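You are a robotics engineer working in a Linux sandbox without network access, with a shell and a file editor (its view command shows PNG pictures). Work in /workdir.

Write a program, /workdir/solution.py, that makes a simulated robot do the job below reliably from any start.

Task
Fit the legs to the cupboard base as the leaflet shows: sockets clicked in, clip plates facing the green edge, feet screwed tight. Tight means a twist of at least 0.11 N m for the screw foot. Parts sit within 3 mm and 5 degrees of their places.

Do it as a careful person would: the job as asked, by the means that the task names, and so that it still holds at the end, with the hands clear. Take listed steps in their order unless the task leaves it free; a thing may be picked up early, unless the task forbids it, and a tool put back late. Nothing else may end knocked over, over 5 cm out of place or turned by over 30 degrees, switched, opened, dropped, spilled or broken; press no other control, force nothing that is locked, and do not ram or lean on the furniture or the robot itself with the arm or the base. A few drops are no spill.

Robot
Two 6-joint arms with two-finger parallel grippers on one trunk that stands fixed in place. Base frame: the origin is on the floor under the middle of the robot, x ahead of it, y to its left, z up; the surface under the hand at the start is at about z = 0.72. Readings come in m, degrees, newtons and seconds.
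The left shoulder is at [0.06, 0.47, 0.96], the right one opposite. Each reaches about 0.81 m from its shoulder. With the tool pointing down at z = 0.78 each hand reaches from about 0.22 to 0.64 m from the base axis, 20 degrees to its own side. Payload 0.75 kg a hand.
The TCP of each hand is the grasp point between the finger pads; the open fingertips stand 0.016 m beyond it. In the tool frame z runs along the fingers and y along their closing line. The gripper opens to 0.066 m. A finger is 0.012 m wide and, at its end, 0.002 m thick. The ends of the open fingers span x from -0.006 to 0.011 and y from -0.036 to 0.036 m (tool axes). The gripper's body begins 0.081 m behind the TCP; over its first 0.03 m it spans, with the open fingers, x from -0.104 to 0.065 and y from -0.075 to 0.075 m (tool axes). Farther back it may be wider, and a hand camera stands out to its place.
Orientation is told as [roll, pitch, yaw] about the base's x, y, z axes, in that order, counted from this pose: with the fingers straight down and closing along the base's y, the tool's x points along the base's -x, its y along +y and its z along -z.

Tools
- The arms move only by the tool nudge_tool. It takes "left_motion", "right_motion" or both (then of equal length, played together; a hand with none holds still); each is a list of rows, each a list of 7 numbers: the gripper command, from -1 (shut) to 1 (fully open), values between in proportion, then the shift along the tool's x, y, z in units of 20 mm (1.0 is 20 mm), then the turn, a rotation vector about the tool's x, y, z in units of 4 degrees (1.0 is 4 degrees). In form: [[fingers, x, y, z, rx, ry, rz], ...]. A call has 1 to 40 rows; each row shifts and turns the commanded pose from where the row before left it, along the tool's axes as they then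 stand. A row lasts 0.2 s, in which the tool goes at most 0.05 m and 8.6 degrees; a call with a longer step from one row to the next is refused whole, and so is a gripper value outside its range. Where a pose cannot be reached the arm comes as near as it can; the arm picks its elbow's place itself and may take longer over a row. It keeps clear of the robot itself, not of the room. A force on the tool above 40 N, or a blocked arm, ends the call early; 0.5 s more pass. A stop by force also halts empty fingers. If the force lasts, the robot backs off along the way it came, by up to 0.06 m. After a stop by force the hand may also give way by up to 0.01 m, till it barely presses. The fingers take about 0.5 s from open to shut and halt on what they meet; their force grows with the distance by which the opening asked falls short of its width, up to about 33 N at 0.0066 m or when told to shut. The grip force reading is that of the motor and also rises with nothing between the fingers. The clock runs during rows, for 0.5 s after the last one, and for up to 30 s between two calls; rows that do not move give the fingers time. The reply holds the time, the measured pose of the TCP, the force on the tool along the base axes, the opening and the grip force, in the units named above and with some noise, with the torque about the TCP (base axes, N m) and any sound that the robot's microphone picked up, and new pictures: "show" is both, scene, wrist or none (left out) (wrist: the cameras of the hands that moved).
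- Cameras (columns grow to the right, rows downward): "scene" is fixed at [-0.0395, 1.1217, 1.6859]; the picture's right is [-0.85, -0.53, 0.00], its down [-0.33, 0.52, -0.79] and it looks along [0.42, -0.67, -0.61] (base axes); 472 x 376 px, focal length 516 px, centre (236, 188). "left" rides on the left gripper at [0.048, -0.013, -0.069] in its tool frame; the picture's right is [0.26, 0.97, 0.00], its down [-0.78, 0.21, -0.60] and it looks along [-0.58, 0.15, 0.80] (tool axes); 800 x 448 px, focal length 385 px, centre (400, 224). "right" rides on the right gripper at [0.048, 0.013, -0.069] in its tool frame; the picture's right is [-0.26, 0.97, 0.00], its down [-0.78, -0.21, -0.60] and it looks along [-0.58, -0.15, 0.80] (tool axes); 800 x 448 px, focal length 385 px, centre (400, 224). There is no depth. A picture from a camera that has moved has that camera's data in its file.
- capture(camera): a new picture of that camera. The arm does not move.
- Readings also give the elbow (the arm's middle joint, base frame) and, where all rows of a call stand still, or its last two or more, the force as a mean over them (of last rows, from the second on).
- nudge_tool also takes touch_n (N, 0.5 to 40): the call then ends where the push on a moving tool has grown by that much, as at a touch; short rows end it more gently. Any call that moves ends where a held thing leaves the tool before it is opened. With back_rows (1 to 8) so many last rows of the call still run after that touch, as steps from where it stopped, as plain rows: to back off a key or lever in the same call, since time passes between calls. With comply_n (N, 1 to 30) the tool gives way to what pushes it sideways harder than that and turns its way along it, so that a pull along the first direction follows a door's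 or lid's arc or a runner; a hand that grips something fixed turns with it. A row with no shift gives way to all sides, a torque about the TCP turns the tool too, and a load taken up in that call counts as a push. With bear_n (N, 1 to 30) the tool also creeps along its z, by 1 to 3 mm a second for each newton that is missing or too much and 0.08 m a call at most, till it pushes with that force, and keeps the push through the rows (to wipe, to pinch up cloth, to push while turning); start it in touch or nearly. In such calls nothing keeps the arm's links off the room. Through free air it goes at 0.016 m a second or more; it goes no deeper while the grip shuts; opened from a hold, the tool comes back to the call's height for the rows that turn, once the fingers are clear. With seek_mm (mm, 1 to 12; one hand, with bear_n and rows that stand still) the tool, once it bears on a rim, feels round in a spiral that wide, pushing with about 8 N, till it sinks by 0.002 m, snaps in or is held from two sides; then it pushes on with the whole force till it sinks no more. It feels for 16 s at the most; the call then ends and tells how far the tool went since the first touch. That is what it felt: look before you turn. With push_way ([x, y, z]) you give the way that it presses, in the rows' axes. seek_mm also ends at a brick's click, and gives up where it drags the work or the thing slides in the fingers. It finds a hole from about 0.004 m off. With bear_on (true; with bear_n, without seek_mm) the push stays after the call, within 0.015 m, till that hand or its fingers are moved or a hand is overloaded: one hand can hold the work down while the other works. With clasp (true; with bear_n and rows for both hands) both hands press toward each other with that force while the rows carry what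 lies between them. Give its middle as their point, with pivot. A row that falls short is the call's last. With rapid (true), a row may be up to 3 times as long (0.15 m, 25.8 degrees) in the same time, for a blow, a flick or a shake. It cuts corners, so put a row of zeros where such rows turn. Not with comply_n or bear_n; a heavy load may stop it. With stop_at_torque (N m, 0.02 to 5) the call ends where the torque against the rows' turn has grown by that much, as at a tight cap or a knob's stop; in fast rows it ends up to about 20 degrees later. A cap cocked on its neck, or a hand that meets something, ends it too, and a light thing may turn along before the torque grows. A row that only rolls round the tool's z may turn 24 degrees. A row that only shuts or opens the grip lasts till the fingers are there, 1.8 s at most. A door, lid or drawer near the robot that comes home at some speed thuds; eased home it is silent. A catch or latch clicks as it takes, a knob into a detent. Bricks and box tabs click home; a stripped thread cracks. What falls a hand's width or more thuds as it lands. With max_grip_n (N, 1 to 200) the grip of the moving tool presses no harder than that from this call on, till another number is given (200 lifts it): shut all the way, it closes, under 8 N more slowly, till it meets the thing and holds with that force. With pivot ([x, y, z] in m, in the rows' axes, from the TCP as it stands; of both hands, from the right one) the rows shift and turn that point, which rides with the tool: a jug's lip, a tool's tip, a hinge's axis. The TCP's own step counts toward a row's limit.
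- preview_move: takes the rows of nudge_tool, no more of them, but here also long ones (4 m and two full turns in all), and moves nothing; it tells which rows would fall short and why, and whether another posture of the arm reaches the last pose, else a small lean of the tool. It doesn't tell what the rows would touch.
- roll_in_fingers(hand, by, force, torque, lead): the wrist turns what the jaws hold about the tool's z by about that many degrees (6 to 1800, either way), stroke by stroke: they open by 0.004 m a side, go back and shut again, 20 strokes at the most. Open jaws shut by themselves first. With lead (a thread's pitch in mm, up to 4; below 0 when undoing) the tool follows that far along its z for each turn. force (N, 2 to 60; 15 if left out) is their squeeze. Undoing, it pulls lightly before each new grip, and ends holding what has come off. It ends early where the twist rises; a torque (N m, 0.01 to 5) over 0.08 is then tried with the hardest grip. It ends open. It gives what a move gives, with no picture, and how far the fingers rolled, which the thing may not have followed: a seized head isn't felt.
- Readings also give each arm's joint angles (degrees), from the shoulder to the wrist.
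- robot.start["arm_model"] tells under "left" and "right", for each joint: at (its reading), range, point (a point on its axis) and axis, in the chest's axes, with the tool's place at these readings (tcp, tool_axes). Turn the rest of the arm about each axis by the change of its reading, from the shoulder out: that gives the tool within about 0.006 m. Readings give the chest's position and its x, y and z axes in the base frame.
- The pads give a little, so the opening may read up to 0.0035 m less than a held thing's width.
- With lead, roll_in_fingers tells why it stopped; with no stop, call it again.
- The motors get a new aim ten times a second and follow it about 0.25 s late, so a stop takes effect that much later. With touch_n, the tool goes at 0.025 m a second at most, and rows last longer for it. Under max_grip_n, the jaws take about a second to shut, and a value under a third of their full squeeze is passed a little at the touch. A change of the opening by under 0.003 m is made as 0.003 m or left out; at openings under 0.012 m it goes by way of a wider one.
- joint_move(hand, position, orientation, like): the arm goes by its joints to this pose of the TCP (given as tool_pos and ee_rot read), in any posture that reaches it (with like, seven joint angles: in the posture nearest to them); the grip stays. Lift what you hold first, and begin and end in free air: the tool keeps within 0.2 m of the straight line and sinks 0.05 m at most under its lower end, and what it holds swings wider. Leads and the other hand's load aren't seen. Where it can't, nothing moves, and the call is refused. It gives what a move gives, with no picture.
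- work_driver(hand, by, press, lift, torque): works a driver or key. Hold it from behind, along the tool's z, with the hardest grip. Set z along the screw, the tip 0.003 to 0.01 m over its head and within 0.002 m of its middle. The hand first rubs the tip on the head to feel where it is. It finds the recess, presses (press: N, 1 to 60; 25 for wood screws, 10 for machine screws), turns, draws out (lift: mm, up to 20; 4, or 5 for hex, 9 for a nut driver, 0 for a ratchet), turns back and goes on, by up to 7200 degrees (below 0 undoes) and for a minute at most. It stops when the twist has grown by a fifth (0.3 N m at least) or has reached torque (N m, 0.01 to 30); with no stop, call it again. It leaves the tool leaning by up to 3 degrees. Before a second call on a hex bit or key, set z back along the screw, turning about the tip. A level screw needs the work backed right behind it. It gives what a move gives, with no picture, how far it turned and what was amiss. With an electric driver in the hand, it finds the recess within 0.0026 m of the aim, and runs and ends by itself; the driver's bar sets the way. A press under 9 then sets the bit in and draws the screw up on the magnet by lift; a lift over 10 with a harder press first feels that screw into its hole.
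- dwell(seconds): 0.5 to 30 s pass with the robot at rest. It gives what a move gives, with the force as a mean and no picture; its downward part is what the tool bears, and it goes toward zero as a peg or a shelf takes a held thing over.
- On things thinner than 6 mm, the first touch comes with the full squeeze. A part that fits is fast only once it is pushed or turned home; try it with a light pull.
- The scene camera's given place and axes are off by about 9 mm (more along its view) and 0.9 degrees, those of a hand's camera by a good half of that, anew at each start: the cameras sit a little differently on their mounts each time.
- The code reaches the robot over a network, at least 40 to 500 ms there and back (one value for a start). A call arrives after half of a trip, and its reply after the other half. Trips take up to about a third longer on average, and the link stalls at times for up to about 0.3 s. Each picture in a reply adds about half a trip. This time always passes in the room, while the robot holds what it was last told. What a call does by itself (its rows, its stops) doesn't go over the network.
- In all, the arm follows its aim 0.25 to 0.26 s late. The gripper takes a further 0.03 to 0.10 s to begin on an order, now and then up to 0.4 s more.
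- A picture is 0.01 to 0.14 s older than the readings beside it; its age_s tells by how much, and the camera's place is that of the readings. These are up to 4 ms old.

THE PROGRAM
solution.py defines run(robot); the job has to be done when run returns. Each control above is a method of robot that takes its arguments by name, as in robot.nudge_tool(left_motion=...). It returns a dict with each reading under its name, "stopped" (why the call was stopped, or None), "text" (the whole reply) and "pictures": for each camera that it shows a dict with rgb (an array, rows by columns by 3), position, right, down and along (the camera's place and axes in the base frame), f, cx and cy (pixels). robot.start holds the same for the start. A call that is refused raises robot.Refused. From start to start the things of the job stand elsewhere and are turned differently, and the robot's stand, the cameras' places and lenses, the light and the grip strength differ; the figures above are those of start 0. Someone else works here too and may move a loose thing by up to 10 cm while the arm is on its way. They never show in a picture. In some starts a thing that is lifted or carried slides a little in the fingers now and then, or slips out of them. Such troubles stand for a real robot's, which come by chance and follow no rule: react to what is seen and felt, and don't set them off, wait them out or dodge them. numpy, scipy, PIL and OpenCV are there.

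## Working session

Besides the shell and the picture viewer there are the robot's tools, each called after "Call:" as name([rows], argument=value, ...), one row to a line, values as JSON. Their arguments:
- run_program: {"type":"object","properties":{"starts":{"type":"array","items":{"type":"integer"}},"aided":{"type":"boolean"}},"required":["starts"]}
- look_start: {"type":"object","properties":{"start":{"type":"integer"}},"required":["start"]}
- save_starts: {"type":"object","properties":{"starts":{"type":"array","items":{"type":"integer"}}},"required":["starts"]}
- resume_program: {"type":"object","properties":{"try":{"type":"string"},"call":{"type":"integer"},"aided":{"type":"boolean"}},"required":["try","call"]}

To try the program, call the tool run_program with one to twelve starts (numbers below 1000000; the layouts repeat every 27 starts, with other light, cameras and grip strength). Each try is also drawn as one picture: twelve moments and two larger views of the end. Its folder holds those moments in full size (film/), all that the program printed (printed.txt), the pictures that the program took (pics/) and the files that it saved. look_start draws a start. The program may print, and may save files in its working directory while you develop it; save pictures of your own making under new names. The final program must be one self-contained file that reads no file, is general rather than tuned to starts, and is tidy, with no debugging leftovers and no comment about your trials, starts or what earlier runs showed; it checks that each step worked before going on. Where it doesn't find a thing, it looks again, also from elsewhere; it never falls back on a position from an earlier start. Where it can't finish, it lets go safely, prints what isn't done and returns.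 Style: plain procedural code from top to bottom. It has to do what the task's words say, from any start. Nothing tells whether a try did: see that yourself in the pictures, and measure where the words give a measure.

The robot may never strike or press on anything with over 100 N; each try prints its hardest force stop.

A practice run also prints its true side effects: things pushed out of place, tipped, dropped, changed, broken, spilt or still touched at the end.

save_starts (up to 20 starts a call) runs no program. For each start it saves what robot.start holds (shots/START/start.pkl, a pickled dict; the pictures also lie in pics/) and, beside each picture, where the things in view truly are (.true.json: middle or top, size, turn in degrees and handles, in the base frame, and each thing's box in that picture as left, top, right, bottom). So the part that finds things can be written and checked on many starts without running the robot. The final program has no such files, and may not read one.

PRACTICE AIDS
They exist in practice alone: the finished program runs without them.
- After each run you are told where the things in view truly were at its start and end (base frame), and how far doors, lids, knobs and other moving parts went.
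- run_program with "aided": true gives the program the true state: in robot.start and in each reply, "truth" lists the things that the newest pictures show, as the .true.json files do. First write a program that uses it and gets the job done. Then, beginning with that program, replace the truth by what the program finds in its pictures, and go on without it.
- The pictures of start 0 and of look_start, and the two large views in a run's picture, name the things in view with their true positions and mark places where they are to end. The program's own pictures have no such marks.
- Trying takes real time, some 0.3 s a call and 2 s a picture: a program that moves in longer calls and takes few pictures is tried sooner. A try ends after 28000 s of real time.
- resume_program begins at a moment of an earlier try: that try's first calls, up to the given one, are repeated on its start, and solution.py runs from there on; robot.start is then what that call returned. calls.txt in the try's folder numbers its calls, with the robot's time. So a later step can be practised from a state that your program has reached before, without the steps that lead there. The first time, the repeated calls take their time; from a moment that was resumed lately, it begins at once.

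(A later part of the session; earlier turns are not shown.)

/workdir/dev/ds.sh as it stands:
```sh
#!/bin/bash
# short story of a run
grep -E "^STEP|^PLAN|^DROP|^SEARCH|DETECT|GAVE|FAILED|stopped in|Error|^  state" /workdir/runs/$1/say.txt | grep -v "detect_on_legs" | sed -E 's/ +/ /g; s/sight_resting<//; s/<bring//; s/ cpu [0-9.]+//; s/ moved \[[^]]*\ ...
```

```bash
cd /workdir; cat src/g_plan.py
```

```text
# ---------------------------------------------------------------- choosing grasps and ways

# For each kind: the height on its axis at which it is gripped, its width there, and the opening that goes round it.
GRIPS = {"socket": (0.034, 0.04, 0.06), "tube": (0.062, 0.032, 0.052), "clip": (0.014, 0.041, 0.064), "foot": (0.04, 0.05, 0.066)}
# Makeshift grips, to take an awkward part to a better place: the point, the turn of the closing line from y about z and
# about x, the width there, and the least and most that the fingers may be tilted from the part's axis.
MAKESHIFTS = {"socket": [((0, 0, 0.012), 0, 0, 0.058, 60, 180), ((0, 0, 0.03), 0, 0, 0.04, 0, 100)],
              "tube": [((0, 0, z), 0, 0, 0.032, 0, 180) for z in (0.02, 0.0425, 0.065)],
              "clip": [((0, 0, 0.009), side, 0, 0.041, 0, 180) for side in (-35, 0, 35, 145, 180, 215)]
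              + [((0.028, 0, 0.014), side, roll, width, 0, 180) for side in (0, 180) for roll, width in ((0, 0.0434), (90, 0.026))]
              + [((0.0061, y, 0.01), side, 0, 0.0474, 0, 110) for y in (-0.0125, 0.0125) for side in (-90, 90)],
              "foot": [((0, 0, 0.012), 0, 0, 0.0232, 100, 180), ((0, 0, 0.041), 0, 0, 0.05, 0, 140), ((0, 0, 0.023), 0, 90, 0.046, 0, 0)]}
# How a part may be set down on the way: a rank from the best to the worst, its slant and spin, and the height from which it tumbles.
RELAYS = {"socket": [(0, 0, 0, 0), (1, 108, 0, 0), (2, 180, 0, 0)],
          "tube": [(0, 0, 0, 0), (1, 90, 0, 0), (2, 180, 0, 0)],
          "clip": [(0, 0, 0, 0), (1, 90, 0, 0), (2, 90, 90, 0), (2, 90, 270, 0), (2, 90, 180, 0), (2, 170, 180, 0)],
          "foot": [(0, 0, 0, 0), (1, 71, 0, 0), (2, 100, 0, 0.004), (3, 180, 0, 0)]}
MAP_CELL, MAP_CORNER, MAP_SIZE = 0.002, np.array([-0.6, -0.8]), (480, 800)
MARGINS = ((0.01, 0.0), (0.006, 0.7), (0.004, 2.0), (0.0, 8.0))
SPINS = np.array([turn_z(spin * DEG) for spin in range(0, 360, 10)])
RELAY_SPOTS = [(-0.03, 0), (-0.09, 0), (0.02, 0), (-0.04, 0.05), (-0.04, -0.05), (-0.215, 0), (-0.215, 0.08), (-0.215, -0.08),
               (-0.215, 0.16), (-0.215, -0.16), (-0.215, 0.3), (-0.215, -0.3), (-0.08, 0.21), (-0.08, -0.21), (-0.11, 0.29), (-0.11, -0.29)]


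def spaced(low, high):
    return np.linspace(low, high, int(np.ceil((high - low) / 0.012)) + 1)


def shell_points(xs, ys, zs):
    points = block(spaced(*xs), spaced(*ys), spaced(*zs))
    return points[((points == points.min(axis=0)) | (points == points.max(axis=0))).any(axis=1)]


BODY_POINTS = np.vstack([shell_points((-0.036, 0.036), (-0.078, 0.078), (-0.12, -0.078)),
                         shell_points((-0.106, 0.067), (-0.036, 0.036), (-0.14, -0.078)),
                         shell_points((0.032, 0.068), (-0.034, 0.034), (-0.08, -0.06)),
                         shell_points((-0.04, 0.04), (-0.04, 0.04), (-0.23, -0.14))])


def hand_points(opening):
    pieces = finger_pieces(opening)
    blades = [piece[:4] + share * (piece[4:] - piece[:4]) for piece in pieces[::3] for share in np.linspace(0, 1, 14)]
    return np.vstack([BODY_POINTS, *pieces, *blades, *[(blade[:2] + blade[2:]) / 2 for blade in blades]])


def terrain(job, without=None):
    """Maps of how high things stand, widened by several margins."""
    if "bare" not in job:
        points = block(*[MAP_CORNER[i] + MAP_CELL * np.arange(MAP_SIZE[i]) for i in (0, 1)], (0,)).reshape(*MAP_SIZE, 3)
        at_robot = 0.78 * (points[..., 0] < job["right"]["model"][6] + 0.14)
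        job["bare"] = np.max([ground_under(points), clutter_at(points), at_robot], axis=0).astype(np.float32)
    heights = job["bare"].copy()
    pieces = [moved(part["pose"], piece) for part in job["parts"] if part is not without for piece in PIECES[part["kind"]]]
    for piece in sorted(pieces, key=lambda points: points[:, 2].max()):
        cells = np.round((piece[:, :2] - MAP_CORNER) / MAP_CELL).astype(np.int32)
        cv2.fillConvexPoly(heights, cv2.convexHull(cells[:, ::-1].copy()), float(piece[:, 2].max()))
    return [widened(heights, round(margin / MAP_CELL)) + margin / 4 for margin, _ in MARGINS]


def heights_at(heights, points):
    i, j = np.clip(np.round((points[:, :2] - MAP_CORNER) / MAP_CELL).astype(int), 0, np.array(MAP_SIZE) - 1).T
    return heights[i, j]


def crowding(maps, points):
    """The cost of how near the points come to things; endless where they are inside."""
    for heights, (_, cost) in zip(maps, MARGINS):
        if (points[:, 2] > heights_at(heights, points)).all():
            return cost
    return np.inf


def strain(q):
    """The cost of a posture that is twisted, stooping, or near a straight elbow or wrist."""
    if not within_limits(q):
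        return np.inf
    shoulder, elbow, roll, wrist, twist = q[1:] / DEG
    near_limits = np.maximum(0, [(shoulder - 62) / 3, (shoulder - 65) / 1.4, (40 - elbow) / 14, (33 - elbow) / 3, (35 - wrist) / 12])
    return length([*near_limits, roll / 60, twist / 130]) ** 2


def cheapest(arm, maps, points, tools, rise=0.04):
    """Of several tool poses the one that is easiest to reach and roomiest, with its cost."""
    best = (np.inf, None)
    costs = [strain(joints_for(arm["model"], tool)) + (tool[2, 1] / 0.3) ** 2 + (max(0, tool[2, 2] + 0.5) / 0.06) ** 2 for tool in tools]
    for index in np.argsort(costs):
        cost, tool = costs[index], tools[index]
        if cost >= best[0]:
            break
        if all(within_limits(joints_for(arm["model"], near)) for near in (shift(z=rise) @ tool, backed_off(arm, tool))):
            cost += crowding(maps, moved(tool, points))
            best = min(best, (cost, tool), key=lambda pair: pair[0])
    return best


@cache
def swept_points(opening):
    """The open hand on its way in along the fingers."""
    points = hand_points(opening)
    return np.vstack([points - (0, 0, back) for back in (0, BACK_OFF / 2, BACK_OFF)])


def new_grasp(centre, tilt, short, width, opening, cost):
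    return {"tool": centre @ aimed(0, tilt * DEG) @ shift(*-PAD) @ shift(z=-short), "width": width, "opening": opening, "cost": cost}


@cache
def grasps(kind, makeshift):
    """The ways to grip a part, with the tool's pose in its frame. A grip by the very fingertips reaches a little farther."""
    height, width, opening = GRIPS[kind]
    if makeshift:
        return grasps(kind, False) + [
            new_grasp(shift(*point) @ turn_z(side * DEG) @ from_step([0, 0, 0, roll * DEG, 0, 0]), tilt, short, across,
                      min(across + 0.012, FULL_OPENING), 6 + short * 600)
            for point, side, roll, across, least, most in MAKESHIFTS[kind] for short in (0, 0.005)
            for tilt in range(-180, 180, 10) if least <= abs(tilt) <= most]
    if kind == "clip":
        choices = [(toward + side, tilt, higher, 0, (side / 20) ** 2 + (tilt / 15) ** 2 + higher * 400) for toward in (0, 180)
                   for side in (-16, 0, 16) for tilt in range(-30, 31, 10) for higher in (0, 0.004)]
    else:
        choices = [(0, tilt, 0, 0, (tilt / 40) ** 2) for tilt in range(-140, 141, 5) if kind != "socket" or abs(tilt) <= 100]
        choices += [(0, tilt, higher, short, (tilt / 40) ** 2 + cost) for tilt in np.arange(45, 61, 2.5) if kind != "foot"
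                    for higher, short, cost in ((0.002, 0.005, 3), (0.004, 0.007, 10))]
    return [new_grasp(shift(z=height + higher) @ turn_z(toward * DEG), tilt, short, width, opening, cost)
            for toward, tilt, higher, short, cost in choices]


def spun(kind, T, grasp):
    """The tool's poses for one grasp on a part, but for those from below; round parts can be gripped from any side."""
    if kind == "clip":
        tools = (T @ grasp)[None]
    else:
        tools = T @ turn_z(heading(T[2, :2]) - heading(grasp[:3, 1]) + np.pi / 2) @ SPINS @ grasp
    return tools[(tools[:, 2, 2] < -0.33) & (np.abs(tools[:, 2, 1]) < 0.75)]


def all_keys(kind, makeshift=False):
    return list(product(HANDS, range(len(grasps(kind, makeshift)))))


def options(job, maps, kind, T, keys):
    """For each hand and grasp with which a part at T can be taken or put: the cost and the tool's pose."""
    found = {}
    for hand, index in keys:
        grasp = grasps(kind, True)[index]
        if length(T[:3, 3] - job[hand]["model"][6:9]) < 0.83:
            cost, tool = cheapest(job[hand], maps, swept_points(grasp["opening"]), spun(kind, T, grasp["tool"]))
            if cost < np.inf:
                found[hand, index] = (cost + grasp["cost"] / 2, tool)
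    return found


def chosen_grasp(part, taking, key):
    return dict(grasps(part["kind"], True)[key[1]], tool=inverse(part["pose"]) @ taking[key][1])


def best_link(taking, putting, failed=()):
    """The cheapest hand and grasp that serves at both ends; those that have failed are shunned."""
    return min(((taking[key][0] + putting[key][0] + 2 * len(failed) + 3 * failed.count(key), key) for key in taking if key in putting),
               default=(np.inf, None))


def relay_poses(job, kind, slant=0, spin=0, drop=0):
    """Free, level places on which a part can be set down."""
    places = []
    for x, y in RELAY_SPOTS:
        if all(length(middle(part)[:2] - (x, y)) > 0.07 for part in job["parts"]):
            for yaw in range(0, 360, 45) if kind == "clip" or slant % 180 else (0,):
                places.append(shift(x, y, ground_under(np.array([x, y, 0])) + drop) @ turn_z(yaw * DEG) @ resting(kind, slant, spin))
    return places


@cache
def turning_keys(kind, rank):
    """The grasps that could also hold a part in a better way than the one of this rank."""
    def holds(T, index):
        tools = spun(kind, T, grasps(kind, True)[index]["tool"])
        return ((tools[:, 2, 2] < -0.55) & (np.abs(tools[:, 2, 1]) < 0.3)).any()

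    better = [resting(kind, slant, spin) for other, slant, spin, _ in RELAYS[kind] if other < rank]
    return [key for key in all_keys(kind, True) if any(holds(T, key[1]) for T in better)]


def onward_cost(job, maps, kind, place, rank, putting):
    """About what it will cost to take a part on from a place: straight to its goal, or by way of better places."""
    direct = best_link(options(job, maps, kind, place, putting), putting)[0]
    turning = options(job, maps, kind, place, turning_keys(kind, rank)).values() if direct > 20 * rank + 10 else []
    return min(direct, 20 * rank + 10 + min([cost for cost, _ in turning] + [30 if rank else 10]))


def plan_move(job, kind, goal):
    """Which loose part to take and how. Where no single grasp brings one to the goal, "relay" is where to set it down first."""
    loose = [part for part in job["parts"] if part["kind"] == kind and part["leg"] is None]
    maps, around = terrain(job), [terrain(job, part) for part in loose]
    putting = options(job, maps, kind, goal, all_keys(kind))
    plans = []

    def takings_by(keys):
        return [options(job, near, kind, part["pose"], keys) for part, near in zip(loose, around)]

    def consider(takings, ends, extra, place=None, drop=0):
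        for part, taking in zip(loose, takings):
            cost, key = best_link(taking, ends, part["failed"])
            if key:
                plans.append({"cost": cost + extra + part["waiting"] * (-3 if place is None else 3), "part": part, "key": key,
                              "grasp": chosen_grasp(part, taking, key), "relay": place, "drop": drop})

    def least_cost():
        return min((plan["cost"] for plan in plans), default=np.inf)

    consider(takings_by(putting), putting, 0)
    for makeshift, too_dear in ((False, 9), (True, 24)):
        takings = takings_by(all_keys(kind, makeshift)) if putting and least_cost() > too_dear else []
        for rank, slant, spin, drop in RELAYS[kind][:None if makeshift else 1]:
            for place in relay_poses(job, kind, slant, spin, drop) if any(takings) and least_cost() > 30 * rank else ():
                there = options(job, maps, kind, place, set().union(*takings))
                if there:
                    consider(takings, there, 4 + (20 + 20 * rank if drop else onward_cost(job, maps, kind, place, rank, putting)), place, drop)
    return min(plans, key=lambda plan: plan["cost"], default=None)


def travel(job, arm, q, stride=0.03, **options):
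    """Go to a posture by the lowest way that clears everything."""
    if q is not PARKED:
        park(job, job[OTHER[arm["hand"]]])
    if "guess" not in arm:
        return follow(job, arm, [q], **options)
    points = hand_points(arm["opening"])
    if arm["part"]:
        points = np.vstack([points, moved(arm["held"], np.vstack(PIECES[arm["part"]["kind"]]))])
    heights = terrain(job, arm["part"])[0]
    start, end = tool_of(arm), true_tool(arm["model"], q)
    for z in np.arange(0.8, 1.05, 0.02):
        up, down = (in_reach(arm, shift(z=max(z - T[2, 3], 0)) @ T) for T in (start, end))
        passed = np.vstack([moved(true_tool(arm["model"], up + share * (down - up)), points) for share in np.linspace(0, 1, 25)])
        if (passed[:, 2] > heights_at(heights, passed) + (0.035 if arm["part"] else 0.025)).all():
            break
    path = [up] * bool(z > start[2, 3]) + [down] * bool(z > end[2, 3])
    return follow(job, arm, path + [q], stride, **options)
```

```bash
cd /workdir; cat src/h_work.py src/i_screw.py src/j_run.py
```

```text
# ---------------------------------------------------------------- taking and putting parts

HOVER = 0.03
GAP = 0.004
PECKS = np.vstack([np.zeros((2, 3)), ring(1.6 * MM, 0, 4)[[0, 2, 1, 3]], ring(2.8 * MM, 0, 7)])
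PRESSES = {"socket": (10, 14, 18, 21, 24, 24, 27, 27, 30, 30, 33, 33, 36), "tube": (3, 6, 9, 12, 15), "clip": (3, 6, 9, 12, 15), "foot": (3, 5)}


def fresh_view(job, arm):
    return sight(job, arm, view_from(job, arm))


def look_again(job, arm, part):
    """Correct a part's pose from two sides; False if the pictures don't show it."""
    views = [sight(job, arm, view) for turn in (-30, 30) for view in look(job, arm, middle(part), 0.24, turn, 10)]
    return sight_resting(job, views, part)


def find_again(job, arm, part):
    """Look for a part that the last picture didn't show at its place: from two more sides, then all about."""
    carries = part["leg"] is not None and any(SEATS[other["kind"]][2] == part["kind"] for other in job["parts"] if other["leg"] == part["leg"])
    if not look_again(job, arm, part) and not carries and not (part["fast"] and part["kind"] == "socket"):
        forget(job, part)
        search(job, middle(part))
        if part["leg"] is not None and on_leg(job, part["kind"], part["leg"]):
            on_leg(job, part["kind"], part["leg"]).update(fast=part["fast"], failed=part["failed"], tries=part["tries"])


def holding(arm):
    return arm["opening"] > 0.014


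def take_hold(job, arm, part, grasp):
    """Come up to a part, look at it, and shut the fingers on it. False where it isn't there or isn't gripped."""
    restate_aim(job, arm)
    arm["grip"] = grip_for(grasp["opening"])
    if not travel(job, arm, in_reach(arm, backed_off(arm, part["pose"] @ grasp["tool"])), show="wrist"):
        return False
    if not sight_resting(job, [fresh_view(job, arm)], part):
        find_again(job, arm, part)
        return False
    tool = part["pose"] @ grasp["tool"]
    near = tool @ shift(z=-0.035)
    there = (follow(job, arm, straight(arm, near), stride=0.008, learn=True) and settle(job, arm, near, within=4 * MM)
             and follow(job, arm, straight(arm, tool), stride=0.006) and length(miss_of(arm, tool)) < 0.009)
    if there:
        settle(job, arm, tool, within=1.5 * MM, tries=2)
        set_fingers(job, arm, 0)
    if not there or not -0.008 < arm["opening"] - grasp["width"] < 0.004:
        draw_back(job, arm, grasp["opening"])
        find_again(job, arm, part)
        return False
    held = inverse(tool_of(arm)) @ part["pose"]
    arm.update(part=part, grasp=grasp, held=shift(y=-moved(held @ grasp["tool"], PAD)[1]) @ held)
    return True


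def draw_back(job, arm, opening):
    """Open the fingers, and draw them back to where the camera sees what they held."""
    ease(job, arm)
    arm["part"] = None
    set_fingers(job, arm, opening)
    return follow(job, arm, straight(arm, backed_off(arm, tool_of(arm))), stride=0.012, show="wrist")


def let_go(job, arm, place):
    """Release the held part, and see whether it has come to rest at its place."""
    part = arm["part"]
    clear = draw_back(job, arm, arm["grasp"]["opening"])
    part["pose"] = shift(z=place[2, 3] - part["pose"][2, 3]) @ part["pose"]
    if not clear or not sight_resting(job, [fresh_view(job, arm)], part):
        find_again(job, arm, part)


def sight_held(job, arm):
    """Correct how the part lies in the fingers from the newest picture; it may have slid or swung between them."""
    view = fresh_view(job, arm)
    pads = tool_of(arm) @ shift(*PAD)
    starts = [shift(z=-slid * MM) @ pads @ turn_y(swung * DEG) @ shift(*-PAD) @ arm["held"]
              for swung in (0, -15, 15) for slid in (0, 4, 8, 12, 16, 20, 25, -4)]
    if sight_part(job, [view], arm["part"], starts, spread_of((4 * MM, 0.8 * MM, 4 * MM), (2 * DEG, 7 * DEG, 2 * DEG)), pads):
        arm["held"] = inverse(tool_of(arm)) @ arm["part"]["pose"]


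def carry_to(job, arm, T, stride, **options):
    """Take the held part straight to a pose."""
    return follow(job, arm, straight(arm, T @ inverse(arm["held"])), stride, **options) and holding(arm)


def lift(job, arm):
    """Raise the held part in short steps, so that it doesn't jam in a holder. Where it sticks, ease off and pull harder."""
    part, start, pull = arm["part"], arm["part"]["pose"], 0
    depth = max(0.0, ground_under(middle(part)) - lowest(part["kind"], start))
    risen = 0.0
    while risen < depth + 2 * MM:
        if pull > 12 or not carry_to(job, arm, shift(z=risen + 0.009) @ start, 0.004, force=(0, 0, pull)):
            return False
        before, risen = risen, part["pose"][2, 3] - start[2, 3]
        if risen < before + 2 * MM:
            ease(job, arm)
            pull += 2
    return carry_to(job, arm, shift(z=depth + 0.02) @ start, 0.008)


def best_tool(job, arm, goal):
    """The cost and the tool's pose for bringing the held part to a goal."""
    tools = spun(arm["part"]["kind"], goal, inverse(arm["held"]))
    return cheapest(arm, terrain(job, arm["part"]), swept_points(arm["grasp"]["opening"]), tools)


def hover_over(job, arm, goal, rise):
    """Carry the held part to above a goal and look at it there. Returns the goal, spun as the hand will have it."""
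    for _ in range(3):
        tool = best_tool(job, arm, goal)[1]
        if tool is None or not travel(job, arm, in_reach(arm, shift(z=rise + HOVER) @ tool), show="wrist") or not holding(arm):
            return None
        spun_goal = tool @ arm["held"]
        sight_held(job, arm)
        if within_limits(joints_for(arm["model"], spun_goal @ inverse(arm["held"]))):
            return spun_goal
    return None


def set_down(job, arm, place, tumbles=False):
    """Put the held part down at a place. One that is to tumble over from there is looked for afresh."""
    part, place = arm["part"], hover_over(job, arm, place, 0)
    if place is None or not carry_to(job, arm, shift(z=GAP) @ place, 0.008):
        return False
    settle(job, arm, shift(z=GAP) @ place @ inverse(arm["held"]), within=2 * MM, tries=2)
    carry_to(job, arm, shift(z=-2 * MM) @ place, 0.003)
    part["waiting"] = True
    if tumbles:
        draw_back(job, arm, arm["grasp"]["opening"])
        forget(job, part)
        search(job, middle(part))
    else:
        let_go(job, arm, place)
    return True


def set_aside(job, arm):
    """Put the held part down on a free place: upright if that can be done, else as it hangs in the fingers."""
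    kind = arm["part"]["kind"]
    spots = relay_poses(job, kind)
    places = sorted(spots, key=lambda T: best_tool(job, arm, T)[0])[:2]
    for spot, tilt in product(spots, (20 * DEG, 0, 45 * DEG)):
        T = aimed(heading(spot[:3, 3] - arm["model"][6:9]), tilt) @ arm["held"]
        places.append(shift(*(moved(spot, MIDDLES[kind]) - moved(T, MIDDLES[kind]))[:2], lowest(kind, spot) - lowest(kind, T)) @ T)
    return any(holding(arm) and set_down(job, arm, place) for place in places)


def press_home(job, arm, seat):
    """Press the held part down ever harder, steering the fingers to stay over its seat: a socket till it clicks.
    A shoulder near its stop can bear only so much, and less still if the hand is steered outward."""
    part, tool, aside = arm["part"], seat @ inverse(arm["held"]), np.zeros(2)
    outward = turn_z(arm["q"][0] + arm["model"][0])[:2, 0]
    for force in PRESSES[part["kind"]]:
        miss = miss_of(arm, tool)
        if part["fast"] if part["kind"] == "socket" else miss[2] < 2 * MM:
            break
        aside = np.clip(aside - 1.2 * miss[:2], -0.008, 0.008)
        if arm["q"][1] > 64 * DEG:
            aside -= outward * max(0, aside @ outward - 1 * MM)
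        q = in_reach(arm, shift(*aside, miss[2] - 1 * MM) @ tool)
        per_newton = push_offsets(arm, q, (0, 0, -1))
        borne = (AIM_HIGH - q + resting_error(arm, q, -SHOULDER_DOWN))[1] / per_newton[1]
        drive(job, arm, [q - resting_error(arm, q, SHOULDER_DOWN) + per_newton * min(force, borne)], 0.012)


def put_on_leg(job, arm, leg):
    """Lower the held part into its seat. Where it lands on the rim, lift it, look, and try a little to one side."""
    part, kind = arm["part"], arm["part"]["kind"]
    mouth, seat = way_in(job, kind, leg)
    spun_seat = hover_over(job, arm, seat, SEATS[kind][1])
    if spun_seat is None:
        return False
    mouth[:3, :3] = seat[:3, :3] = spun_seat[:3, :3]
    for aside in PECKS:
        over = shift(*aside) @ mouth
        if not carry_to(job, arm, shift(z=GAP) @ over, 0.006, learn=True):
            return False
        settle(job, arm, shift(z=GAP) @ over @ inverse(arm["held"]), arm["held"][:3, 3], within=0.7 * MM)
        carry_to(job, arm, shift(z=-0.012 if kind == "socket" else -0.009) @ over, 0.004)
        if holding(arm) and part["pose"][2, 3] < mouth[2, 3] - (2.5 if kind == "socket" else 4) * MM:
            break
        if not carry_to(job, arm, shift(z=0.012) @ over, 0.008, show="wrist"):
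            return False
        sight_held(job, arm)
    else:
        return False
    if kind != "socket":
        carry_to(job, arm, seat, 0.006)
    press_home(job, arm, seat)
    part.update(leg=leg, failed=[])
    let_go(job, arm, seat)
    return True


def bring(job, kind, leg):
    """Take a loose part to its leg, or to a place from which it can be taken there. False if there is none to take."""
    plan = plan_move(job, kind, way_in(job, kind, leg)[1])
    if plan is None:
        search(job)
        return False
    arm, part = job[plan["key"][0]], plan["part"]
    if take_hold(job, arm, part, plan["grasp"]):
        start = part["pose"]
        if not lift(job, arm):
            let_go(job, arm, start)
        elif put_on_leg(job, arm, leg) if plan["relay"] is None else set_down(job, arm, plan["relay"], plan["drop"] > 0):
            return True
        elif not set_aside(job, arm):
            arm["part"] = None
            forget(job, part)
            search(job, middle(part))
    part["failed"].append(plan["key"])
    return True


def put_right(job, part):
    """Grip a part that isn't home on its leg, turn it as it should be, and press it down."""
    kind, seat = part["kind"], way_in(job, part["kind"], part["leg"])[1]
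    maps = terrain(job, part)
    taking = options(job, maps, kind, part["pose"], all_keys(kind))
    key = best_link(taking, options(job, maps, kind, seat, taking), part["failed"])[1]
    if key is None:
        return
    part["failed"].append(key)
    arm = job[key[0]]
    if take_hold(job, arm, part, chosen_grasp(part, taking, key)):
        if kind == "clip":
            turned = shift(*part["pose"][:3, 3]) @ turn_z(np.pi)
            for _ in range(3):
                if abs(wrapped(heading(part["pose"][:3, 0]) - np.pi)) > 0.7 * DEG:
                    carry_to(job, arm, turned, 0.006)
        else:
            seat = seat @ turn_z(heading((inverse(seat) @ part["pose"])[:3, 0]))
        press_home(job, arm, seat)
        let_go(job, arm, seat)
        restate_aim(job, arm)


# ---------------------------------------------------------------- screwing the feet

SCREWED_Z = PANEL_Z + 0.066
PITCH = 0.003
FOOT_RIM = 0.0425
STROKE_STEP = 5 * DEG
THREAD = 0.009
RUNNING_PRESS, TIGHTENING_PRESS = 8, 21
TIGHTENING_TURN = 300 * DEG


def stroke_tool(centre, toward, tilt):
    return shift(*centre) @ aimed(toward, tilt) @ shift(*-PAD)


def plan_strokes(job, part):
    """The hand, its tilt and its headings, a step apart, for the longest clockwise stroke round a foot."""
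    maps, points = terrain(job, part), hand_points(FULL_OPENING)
    low = np.r_[HOLES[part["leg"]][:2], SCREWED_Z + FOOT_RIM]
    plans = []
    for hand, tilt in product(HANDS, np.arange(0, 71, 5) * DEG):
        arm = job[hand]
        toward, headings = heading(low - arm["model"][6:9]), []
        for way in (1, -1):
            for turn in np.arange(19) * STROKE_STEP * way:
                tools = [stroke_tool(low + (0, 0, up), toward + turn, tilt) for up in (0, 0.012)]
                if max(strain(joints_for(arm["model"], tool)) for tool in tools) > 7 or crowding(maps, moved(tools[0], points)) > 2:
                    break
                headings.append(toward + turn)
        plans.append((len(headings) - tilt / (10 * DEG), hand, tilt, sorted(set(headings), reverse=True)))
    return max(plans, key=lambda plan: plan[0])[1:]


def stroke(job, arm, tools, press):
    """Grip the foot, turn it along the tool poses while pressing it down, and come back with open fingers.
    Returns how far it was turned."""
    settle(job, arm, tools[0], within=1.5 * MM, tries=3)
    if length(miss_of(arm, tools[0])) > 0.006:
        return 0
    set_fingers(job, arm, 0)
    path, before = [in_reach(arm, tool) for tool in tools], tool_of(arm)
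    if 0.045 < arm["opening"] < 0.054:
        drive(job, arm, aims_along(arm, path, 0.02, resting_error(arm, path[0], SHOULDER_DOWN), (0, 0, -press))[0])
    swept = (heading(before[:3, 1]) - heading(tool_of(arm)[:3, 1]) + 30 * DEG) % (2 * np.pi) - 30 * DEG
    gripped = 0.045 < arm["opening"] < 0.054
    ease(job, arm)
    set_fingers(job, arm, FULL_OPENING)
    restate_aim(job, arm)
    if not gripped:
        return 0
    follow(job, arm, path[:max(1, round(swept / STROKE_STEP))][:0:-2] + path[:1])
    return swept


def screw_in(job, part):
    """Turn a foot down its thread and well beyond: then its tube spins in the socket, which under the harder
    press takes more twist than the foot needs. Afterwards look whether it has come down."""
    hand, tilt, headings = plan_strokes(job, part)
    arm, high = job[hand], part["pose"][2, 3] - SCREWED_Z
    arm["grip"] = 1.0
    axis = (part["pose"][:2, 3] + HOLES[part["leg"]][:2]) / 2
    if len(headings) < 4 or not travel(job, arm, in_reach(arm, stroke_tool((*axis, SCREWED_Z + high + FOOT_RIM + 0.03), headings[0], tilt)), show="wrist"):
        return
    fresh_view(job, arm)
    high = max(high, THREAD) if high > 6 * MM else max(high, 0) + 1 * MM
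    left, idle = 1.05 * 2 * np.pi * high / PITCH + TIGHTENING_TURN, 0
    while left > 0 and idle < 2:
        rim = SCREWED_Z + FOOT_RIM + max(0, left - TIGHTENING_TURN - (headings[0] - headings[-1]) / 2) * PITCH / (2 * np.pi)
        tools = [stroke_tool((*axis, rim), toward, tilt) for toward in headings if headings[0] - toward < left + 4 * STROKE_STEP]
        turned = stroke(job, arm, tools, RUNNING_PRESS if left > TIGHTENING_TURN + 2 * np.pi else TIGHTENING_PRESS)
        left, idle = left - turned, 0 if turned > STROKE_STEP else idle + 1
        if idle and length(miss_of(arm, tools[0])) > 0.02:
            break
    part["pose"] = shift(*axis, SCREWED_Z + max(0, left - TIGHTENING_TURN) * PITCH / (2 * np.pi))
    part["fast"] = left <= 0
    draw_back(job, arm, FULL_OPENING)
    find_again(job, arm, part)


# ---------------------------------------------------------------- the job

LEGS = ("back right", "back left", "front right", "front left")


def get_bearings(job):
    """Find the panel with both cameras, then the parts."""
    views = []
    for hand in HANDS[::-1]:
        seen = find_panel(job, job[hand])
        if not seen:
            return False
        views += seen
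    search(job, views=views)
    return True


def is_home(part):
    """Whether a part was last seen at its place on its leg, and has been made fast there.
    It is first held to about half of the allowed 3 mm and 5 degrees, and to all of it once it has been worked on thrice."""
    if part is None:
        return False
    kind, T, share = part["kind"], part["pose"], 0.57 if part["tries"] < 3 else 1
    high = T[2, 3] - (SCREWED_Z if kind == "foot" else PANEL_Z + SEATS[kind][0])
    if kind == "socket":
        return part["fast"]
    if kind == "clip":
        return high < 3.5 * MM and abs(wrapped(heading(T[:3, 0]) - np.pi)) < share * 5 * DEG
    return high < 3.5 * MM if kind == "tube" else part["fast"] and high < share * 3 * MM


def fit_one(job, kind, leg):
    """Bring a part to a leg and work on it till it is home; False where that doesn't succeed."""
    in_vain = 0
    for _ in range(20):
        part = on_leg(job, kind, leg)
        if is_home(part) or in_vain > 2:
            break
        if part is None:
            in_vain += not bring(job, kind, leg)
        else:
            part["tries"] += 1
            (screw_in if kind == "foot" else put_right)(job, part)
    return is_home(on_leg(job, kind, leg))


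def check_clip(job, leg):
    """The screwing may have turned a clip: look at it once more, and set it right."""
    clip = on_leg(job, "clip", leg)
    clip["tries"] = 0
    find_again(job, job[HANDS[int(HOLES[leg][1] < 0)]], clip)
    return fit_one(job, "clip", leg)


def run(robot):
    job = {"robot": robot, "reply": robot.start, "parts": [], **{hand: new_arm(robot.start, hand) for hand in HANDS}}
    try:
        if not get_bearings(job):
            print("The panel was not found.")
        elif all(fit_one(job, kind, leg) for kind, leg in STEPS):
            for leg in (2, 3):
                check_clip(job, leg)
    except robot.Refused as refusal:
        print("A move was refused:", refusal)
    for hand in HANDS:
        if job[hand]["part"]:
            set_aside(job, job[hand])
        park(job, job[hand])
    undone = [f"{kind} on the {LEGS[leg]} leg" for kind, leg in STEPS if not is_home(on_leg(job, kind, leg))]
    print("Not done: " + ", ".join(undone) if undone else "All four legs are fitted.")
```

Call:
run_program(starts=[2,3], aided=true)

```text
start 2: the program ran to its end; ended at 922 s after 287 calls; force stops 0; side effects: none; picture: runs/023_start2/film.png
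truly, at the start (base frame, m): leg tube middle [0.327, 0.117, 0.762], turned 94.0 degrees; leg tube middle [0.414, 0.304, 0.78], turned -165.0 degrees; leg tube middle [0.35, 0.019, 0.762], turned 124.0 degrees; leg tube middle [0.496, 0.357, 0.78], turned -62.0 degrees; plinth clip middle [0.345, -0.067, 0.733], turned -125.0 degrees; plinth clip middle [0.381, -0.255, 0.751], turned -143.0 degrees; leg socket middle [0.65, 0.215, 0.761], turned -90.0 degrees; leg socket middle [0.65, 0.3, 0.761], turned -90.0 degrees; leg socket middle [0.565, 0.215, 0.761], turned -90.0 degrees; leg socket middle [0.565, 0.3, 0.761], turned -90.0 degrees; screw foot middle [0.65, -0.195, 0.763], turned -90.0 degrees; screw foot middle [0.65, -0.28, 0.763], turned -90.0 degrees; screw foot middle [0.565, -0.195, 0.763], turned -90.0 degrees; screw foot middle [0.565, -0.28, 0.763], turned -90.0 degrees; cupboard base panel middle [0.54, 0.01, 0.747], turned -90.0 degrees; leg kit board middle [0.54, 0.01, 0.742], turned -90.0 degrees
truly, at the end (base frame, m): leg tube middle [0.327, 0.117, 0.762], turned 94.0 degrees; leg tube middle [0.414, 0.304, 0.78], turned -165.0 degrees; leg tube middle [0.444, -0.078, 0.804], turned 118.0 degrees; leg tube middle [0.496, 0.357, 0.78], turned -62.0 degrees; plinth clip middle [0.345, -0.067, 0.733], turned -125.0 degrees; plinth clip middle [0.312, -0.405, 0.733], turned -174.0 degrees; leg socket middle [0.444, -0.078, 0.768], turned -127.0 degrees; leg socket middle [0.65, 0.3, 0.761], turned -90.0 degrees; leg socket middle [0.565, 0.215, 0.761], turned -90.0 degrees; leg socket middle [0.565, 0.3, 0.761], turned -90.0 degrees; screw foot middle [0.65, -0.195, 0.763], turned -90.0 degrees; screw foot middle [0.65, -0.28, 0.763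], turned -90.0 degrees; screw foot middle [0.565, -0.195, 0.763], turned -90.0 degrees; screw foot middle [0.565, -0.28, 0.763], turned -90.0 degrees

start 3: the program ran to its end; ended at 921 s after 295 calls; force stops 0; side effects: none; picture: runs/023_start3/film.png
truly, at the start (base frame, m): leg tube middle [0.323, 0.249, 0.762], turned 26.0 degrees; leg tube middle [0.485, 0.25, 0.78], turned -90.0 degrees; leg tube middle [0.336, 0.103, 0.762], turned 154.0 degrees; leg tube middle [0.474, 0.301, 0.78], turned 16.0 degrees; plinth clip middle [0.318, -0.208, 0.733], turned 155.0 degrees; plinth clip middle [0.429, -0.219, 0.751], turned -81.0 degrees; leg socket middle [0.65, 0.165, 0.761], turned -90.0 degrees; leg socket middle [0.65, 0.25, 0.761], turned -90.0 degrees; leg socket middle [0.565, 0.165, 0.761], turned -90.0 degrees; leg socket middle [0.565, 0.25, 0.761], turned -90.0 degrees; screw foot middle [0.65, -0.245, 0.763], turned -90.0 degrees; screw foot middle [0.65, -0.33, 0.763], turned -90.0 degrees; screw foot middle [0.565, -0.245, 0.763], turned -90.0 degrees; screw foot middle [0.565, -0.33, 0.763], turned -90.0 degrees; cupboard base panel middle [0.54, -0.04, 0.747], turned -90.0 degrees; leg kit board middle [0.54, -0.04, 0.742], turned -90.0 degrees
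truly, at the end (base frame, m): leg tube middle [0.323, 0.249, 0.762], turned 26.0 degrees; leg tube middle [0.485, 0.25, 0.78], turned -90.0 degrees; leg tube middle [0.443, -0.127, 0.804], turned 133.0 degrees; leg tube middle [0.474, 0.301, 0.78], turned 16.0 degrees; plinth clip middle [0.222, -0.258, 0.744], turned -43.0 degrees; plinth clip middle [0.413, -0.26, 0.751], turned -63.0 degrees; leg socket middle [0.65, 0.165, 0.761], turned -90.0 degrees; leg socket middle [0.65, 0.25, 0.761], turned -90.0 degrees; leg socket middle [0.443, -0.127, 0.768], turned 179.0 degrees; leg socket middle [0.565, 0.25, 0.761], turned -90.0 degrees; screw foot middle [0.65, -0.245, 0.763], turned -90.0 degrees; screw foot middle [0.65, -0.33, 0.763], turned -90.0 degrees; screw foot middle [0.565, -0.245, 0.763], turned -90.0 degrees; screw foot middle [0.565, -0.33, 0.763], turned -91.0 degrees
```

```bash
cd /workdir; for r in 023_start2 023_start3; do echo == $r; dev/ds.sh $r 170 | uniq -c; done
```

```text
== 023_start2
      1   SEARCH get_bearings<main None
      1 STEP socket 2 @33
      1   PLAN left cost 0 w40 tilt 30 lean 0 from [110 205 760]
      1 STEP tube 2 @57
      1   PLAN right cost 0 w32 tilt 0 lean 0 from [-190 8 762]
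      1 STEP clip juggle @73
      2   PLAN right cost 0 w41 tilt 0 lean 0 from [-158 -265 748]
      1   DROP clip [-57 -250 813] lean 64
      1   SEARCH toss<main [-54 -254 801]
      1    DETECT 85 3 clip lean 90 TRUE [-65 -275 762] tilt 90 yaw -82 err [0 -0 -0] dyaw -43
      1   PLAN right cost 21 w41m tilt 50 lean 90 from [-62 -275 761] relay [-215 -160 0]
      1   PLAN right cost -2 w41 tilt 1 lean 1 from [-214 -160 731]
      1   DROP clip [-45 -202 871] lean 64
      1   SEARCH toss<main [-44 -198 859 ]
      1    DETECT 112 3 clip lean 90 TRUE [-65 -197 762] tilt 90 yaw -53 err [0 0 -0] dyaw -116
      1   PLAN right cost 22 w41m tilt 45 lean 90 from [-62 -195 761] relay [-110 -290 0]
      1    see let_go<set_down clip leg None FAILED worth 0.27 71/264 lean 38 TRUE [-215 -5 733] tilt 0 yaw 178 err [5 7 16] dyaw 15
      1    see look_again<find_again clip leg None FAILED worth 0.30 80/264 lean 41 TRUE [-215 -5 733] tilt 0 yaw 178 err [0 2 12] dyaw 9
      1   SEARCH find_again<let_go<set_down [-214 1 748]
      1    DETECT 136 6 clip lean 1 TRUE [-215 -5 733] tilt 0 yaw 178 err [0 1 0] dyaw -0
      1   PLAN right cost 1 w41 tilt 1 lean 1 from [-214 -4 731]
      1   DROP clip [-155 -199 829] lean 74
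      1   SEARCH toss<main [-148 -192 829]
      1    DETECT 150 3 clip lean 90 TRUE [-122 -235 762] tilt 90 yaw -50 err [0 -0 -1] dyaw -82
      1   PLAN right cost 18 w41 tilt 61 lean 90 from [-120 -233 760] relay [-215 -300 0]
      1   PLAN right cost -2 w41 tilt 1 lean 1 from [-215 -301 731 ]
      1   DROP clip [-51 -205 868] lean 72
      1   SEARCH toss<main [-45 -210 856]
      1    DETECT 175 3 clip lean 90 TRUE [-51 -239 762] tilt 90 yaw -71 err [0 0 -0] dyaw -80
      1   PLAN right cost 22 w41m tilt 58 lean 90 from [-48 -238 761] relay [-110 -290 0]
      1   PLAN right cost -1 w41 tilt 1 lean 1 from [-109 -291 748 ]
      1   DROP clip [-187 -232 862] lean 69
      1   SEARCH toss<main [-178 -231 852]
      1    DETECT 204 3 clip lean 170 TRUE [-253 -236 729] tilt 170 yaw -98 err [-0 0 0] dyaw -179
      1   PLAN right cost 22 w43m tilt 30 lean 170 from [-253 -235 731] relay [-110 -290 90]
      1   PLAN right cost 5 w41 tilt 60 lean 90 from [-110 -288 761]
      1   DROP clip [-128 -224 834] lean 81
      1   SEARCH toss<main [-131 -220 834]
      1    DETECT 232 3 clip lean 170 TRUE [-251 -198 729] tilt 170 yaw -13 err [0 0 0] dyaw -180
      1   PLAN right cost 21 w43m tilt 30 lean 170 from [-250 -197 731] relay [-110 -290 90]
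      1   PLAN right cost 5 w41 tilt 60 lean 90 from [-110 -291 761]
      1   DROP clip [-226 -152 849] lean 89
      1   SEARCH toss<main [-225 -145 849]
      1    DETECT 258 3 clip lean 169 TRUE [-267 -150 729] tilt 170 yaw -19 err [-0 0 0] dyaw 180
      1   PLAN right cost 21 w43m tilt 39 lean 169 from [-267 -150 731] relay [-110 -290 90]
      1   PLAN right cost 5 w41 tilt 60 lean 90 from [-112 -290 761]
      1   DROP clip [-161 -263 875] lean 107
      1   SEARCH toss<main [-153 -260 877 ]
      1    DETECT 286 3 clip lean 0 TRUE [-228 -415 733] tilt 0 yaw -174 err [-0 0 0] dyaw 0
== 023_start3
      1   SEARCH get_bearings<main None
      1 STEP socket 2 @33
      1   PLAN left cost 3 w40 tilt 45 lean 1 from [25 204 760]
      1 STEP tube 2 @62
      1   PLAN right cost 0 w32 tilt 15 lean 0 from [-203 142 761]
      1 STEP clip juggle @81
      2   PLAN right cost 1 w41 tilt 2 lean 2 from [-221 -166 731]
      1   DROP clip [-195 -126 847] lean 71
      1   SEARCH toss<main [-190 -118 845]
      1    DETECT 100 6 clip lean 89 TRUE [-266 -123 744] tilt 90 yaw 141 err [0 -0 -0] dyaw 50
      1   PLAN right cost 17 w41m tilt 29 lean 89 from [-266 -125 743] relay [-110 -290 0]
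      1   PLAN right cost -2 w41 tilt 0 lean 0 from [-109 -286 748]
      1   DROP clip [-184 -147 818] lean 67
      1   SEARCH toss<main [-179 -154 805]
      1    DETECT 126 3 clip lean 90 TRUE [-200 -221 744] tilt 90 yaw -119 err [1 -1 -1] dyaw -66
      1   PLAN right cost 19 w41m tilt 50 lean 90 from [-197 -223 742] relay [-215 -80 0]
      1   PLAN right cost -2 w41 tilt 0 lean 0 from [-215 -78 732]
      1   DROP clip [-233 -103 877] lean 79
      1   SEARCH toss<main [-225 -115 871]
      1    DETECT 160 6 clip lean 170 TRUE [-203 -229 729] tilt 170 yaw -97 err [1 -1 0] dyaw -179
      1   PLAN right cost 31 w43m tilt 30 lean 170 from [-201 -230 731 ] relay [-110 -290 90]
      1   PLAN right cost 70 w41m tilt 1 lean 169 from [-201 -230 731] relay [-110 -290 170]
      1   PLAN right cost 27 w41m tilt 61 lean 169 from [-110 -291 749] relay [-215 -300 90]
      1   PLAN right cost 6 w41 tilt 60 lean 90 from [-212 -299 744 ]
      1   DROP clip [-217 -225 871] lean 91
      1   SEARCH toss<main [-211 -225 858]
      1    DETECT 209 3 clip lean 36 TRUE [-181 -232 743] tilt 36 yaw 176 err [2 -0 -1] dyaw 2
      1   PLAN right cost 14 w47m tilt 5 lean 36 from [-177 -232 739] relay [-110 -290 0]
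      1   PLAN right cost -1 w41 tilt 1 lean 1 from [-108 -291 749]
      1   DROP clip [-179 -269 817] lean 75
      1   SEARCH toss<main [-176 -260 817 ]
      1    DETECT 236 3
      1    DETECT 244 9 clip lean 90 TRUE [-318 -218 744] tilt 90 yaw -43 err [0 -1 -0] dyaw -104
      1   PLAN right cost 90 w41 tilt 10 lean 1 from [-108 -177 748]
      1   DROP clip [-148 -220 879] lean 63
      1   SEARCH toss<main [-159 -227 881]
      1    DETECT 257 3 clip lean 90 TRUE [-189 -252 741] tilt 90 yaw -148 err [1 -1 -0] dyaw 91
      1   PLAN right cost 16 w47m tilt 50 lean 90 from [-188 -251 740] relay [-215 -160 0]
      1   PLAN right cost -2 w41 tilt 1 lean 1 from [-213 -157 732 ]
      1   DROP clip [-46 -243 875] lean 69
      1   SEARCH toss<main [-39 -260 870]
      1    DETECT 282 3 clip lean 90 TRUE [-30 -267 762] tilt 90 yaw -104 err [2 -0 -1] dyaw -92
      1   PLAN right cost 10 w41 tilt 60 lean 90 from [-26 -267 760]
      1   DROP clip [-156 -246 855] lean 67
      1   SEARCH toss<main [-151 -255 844]
      1    DETECT 294 3 clip lean 1 TRUE [-127 -220 751] tilt 0 yaw -63 err [1 -0 -0] dyaw 1
```

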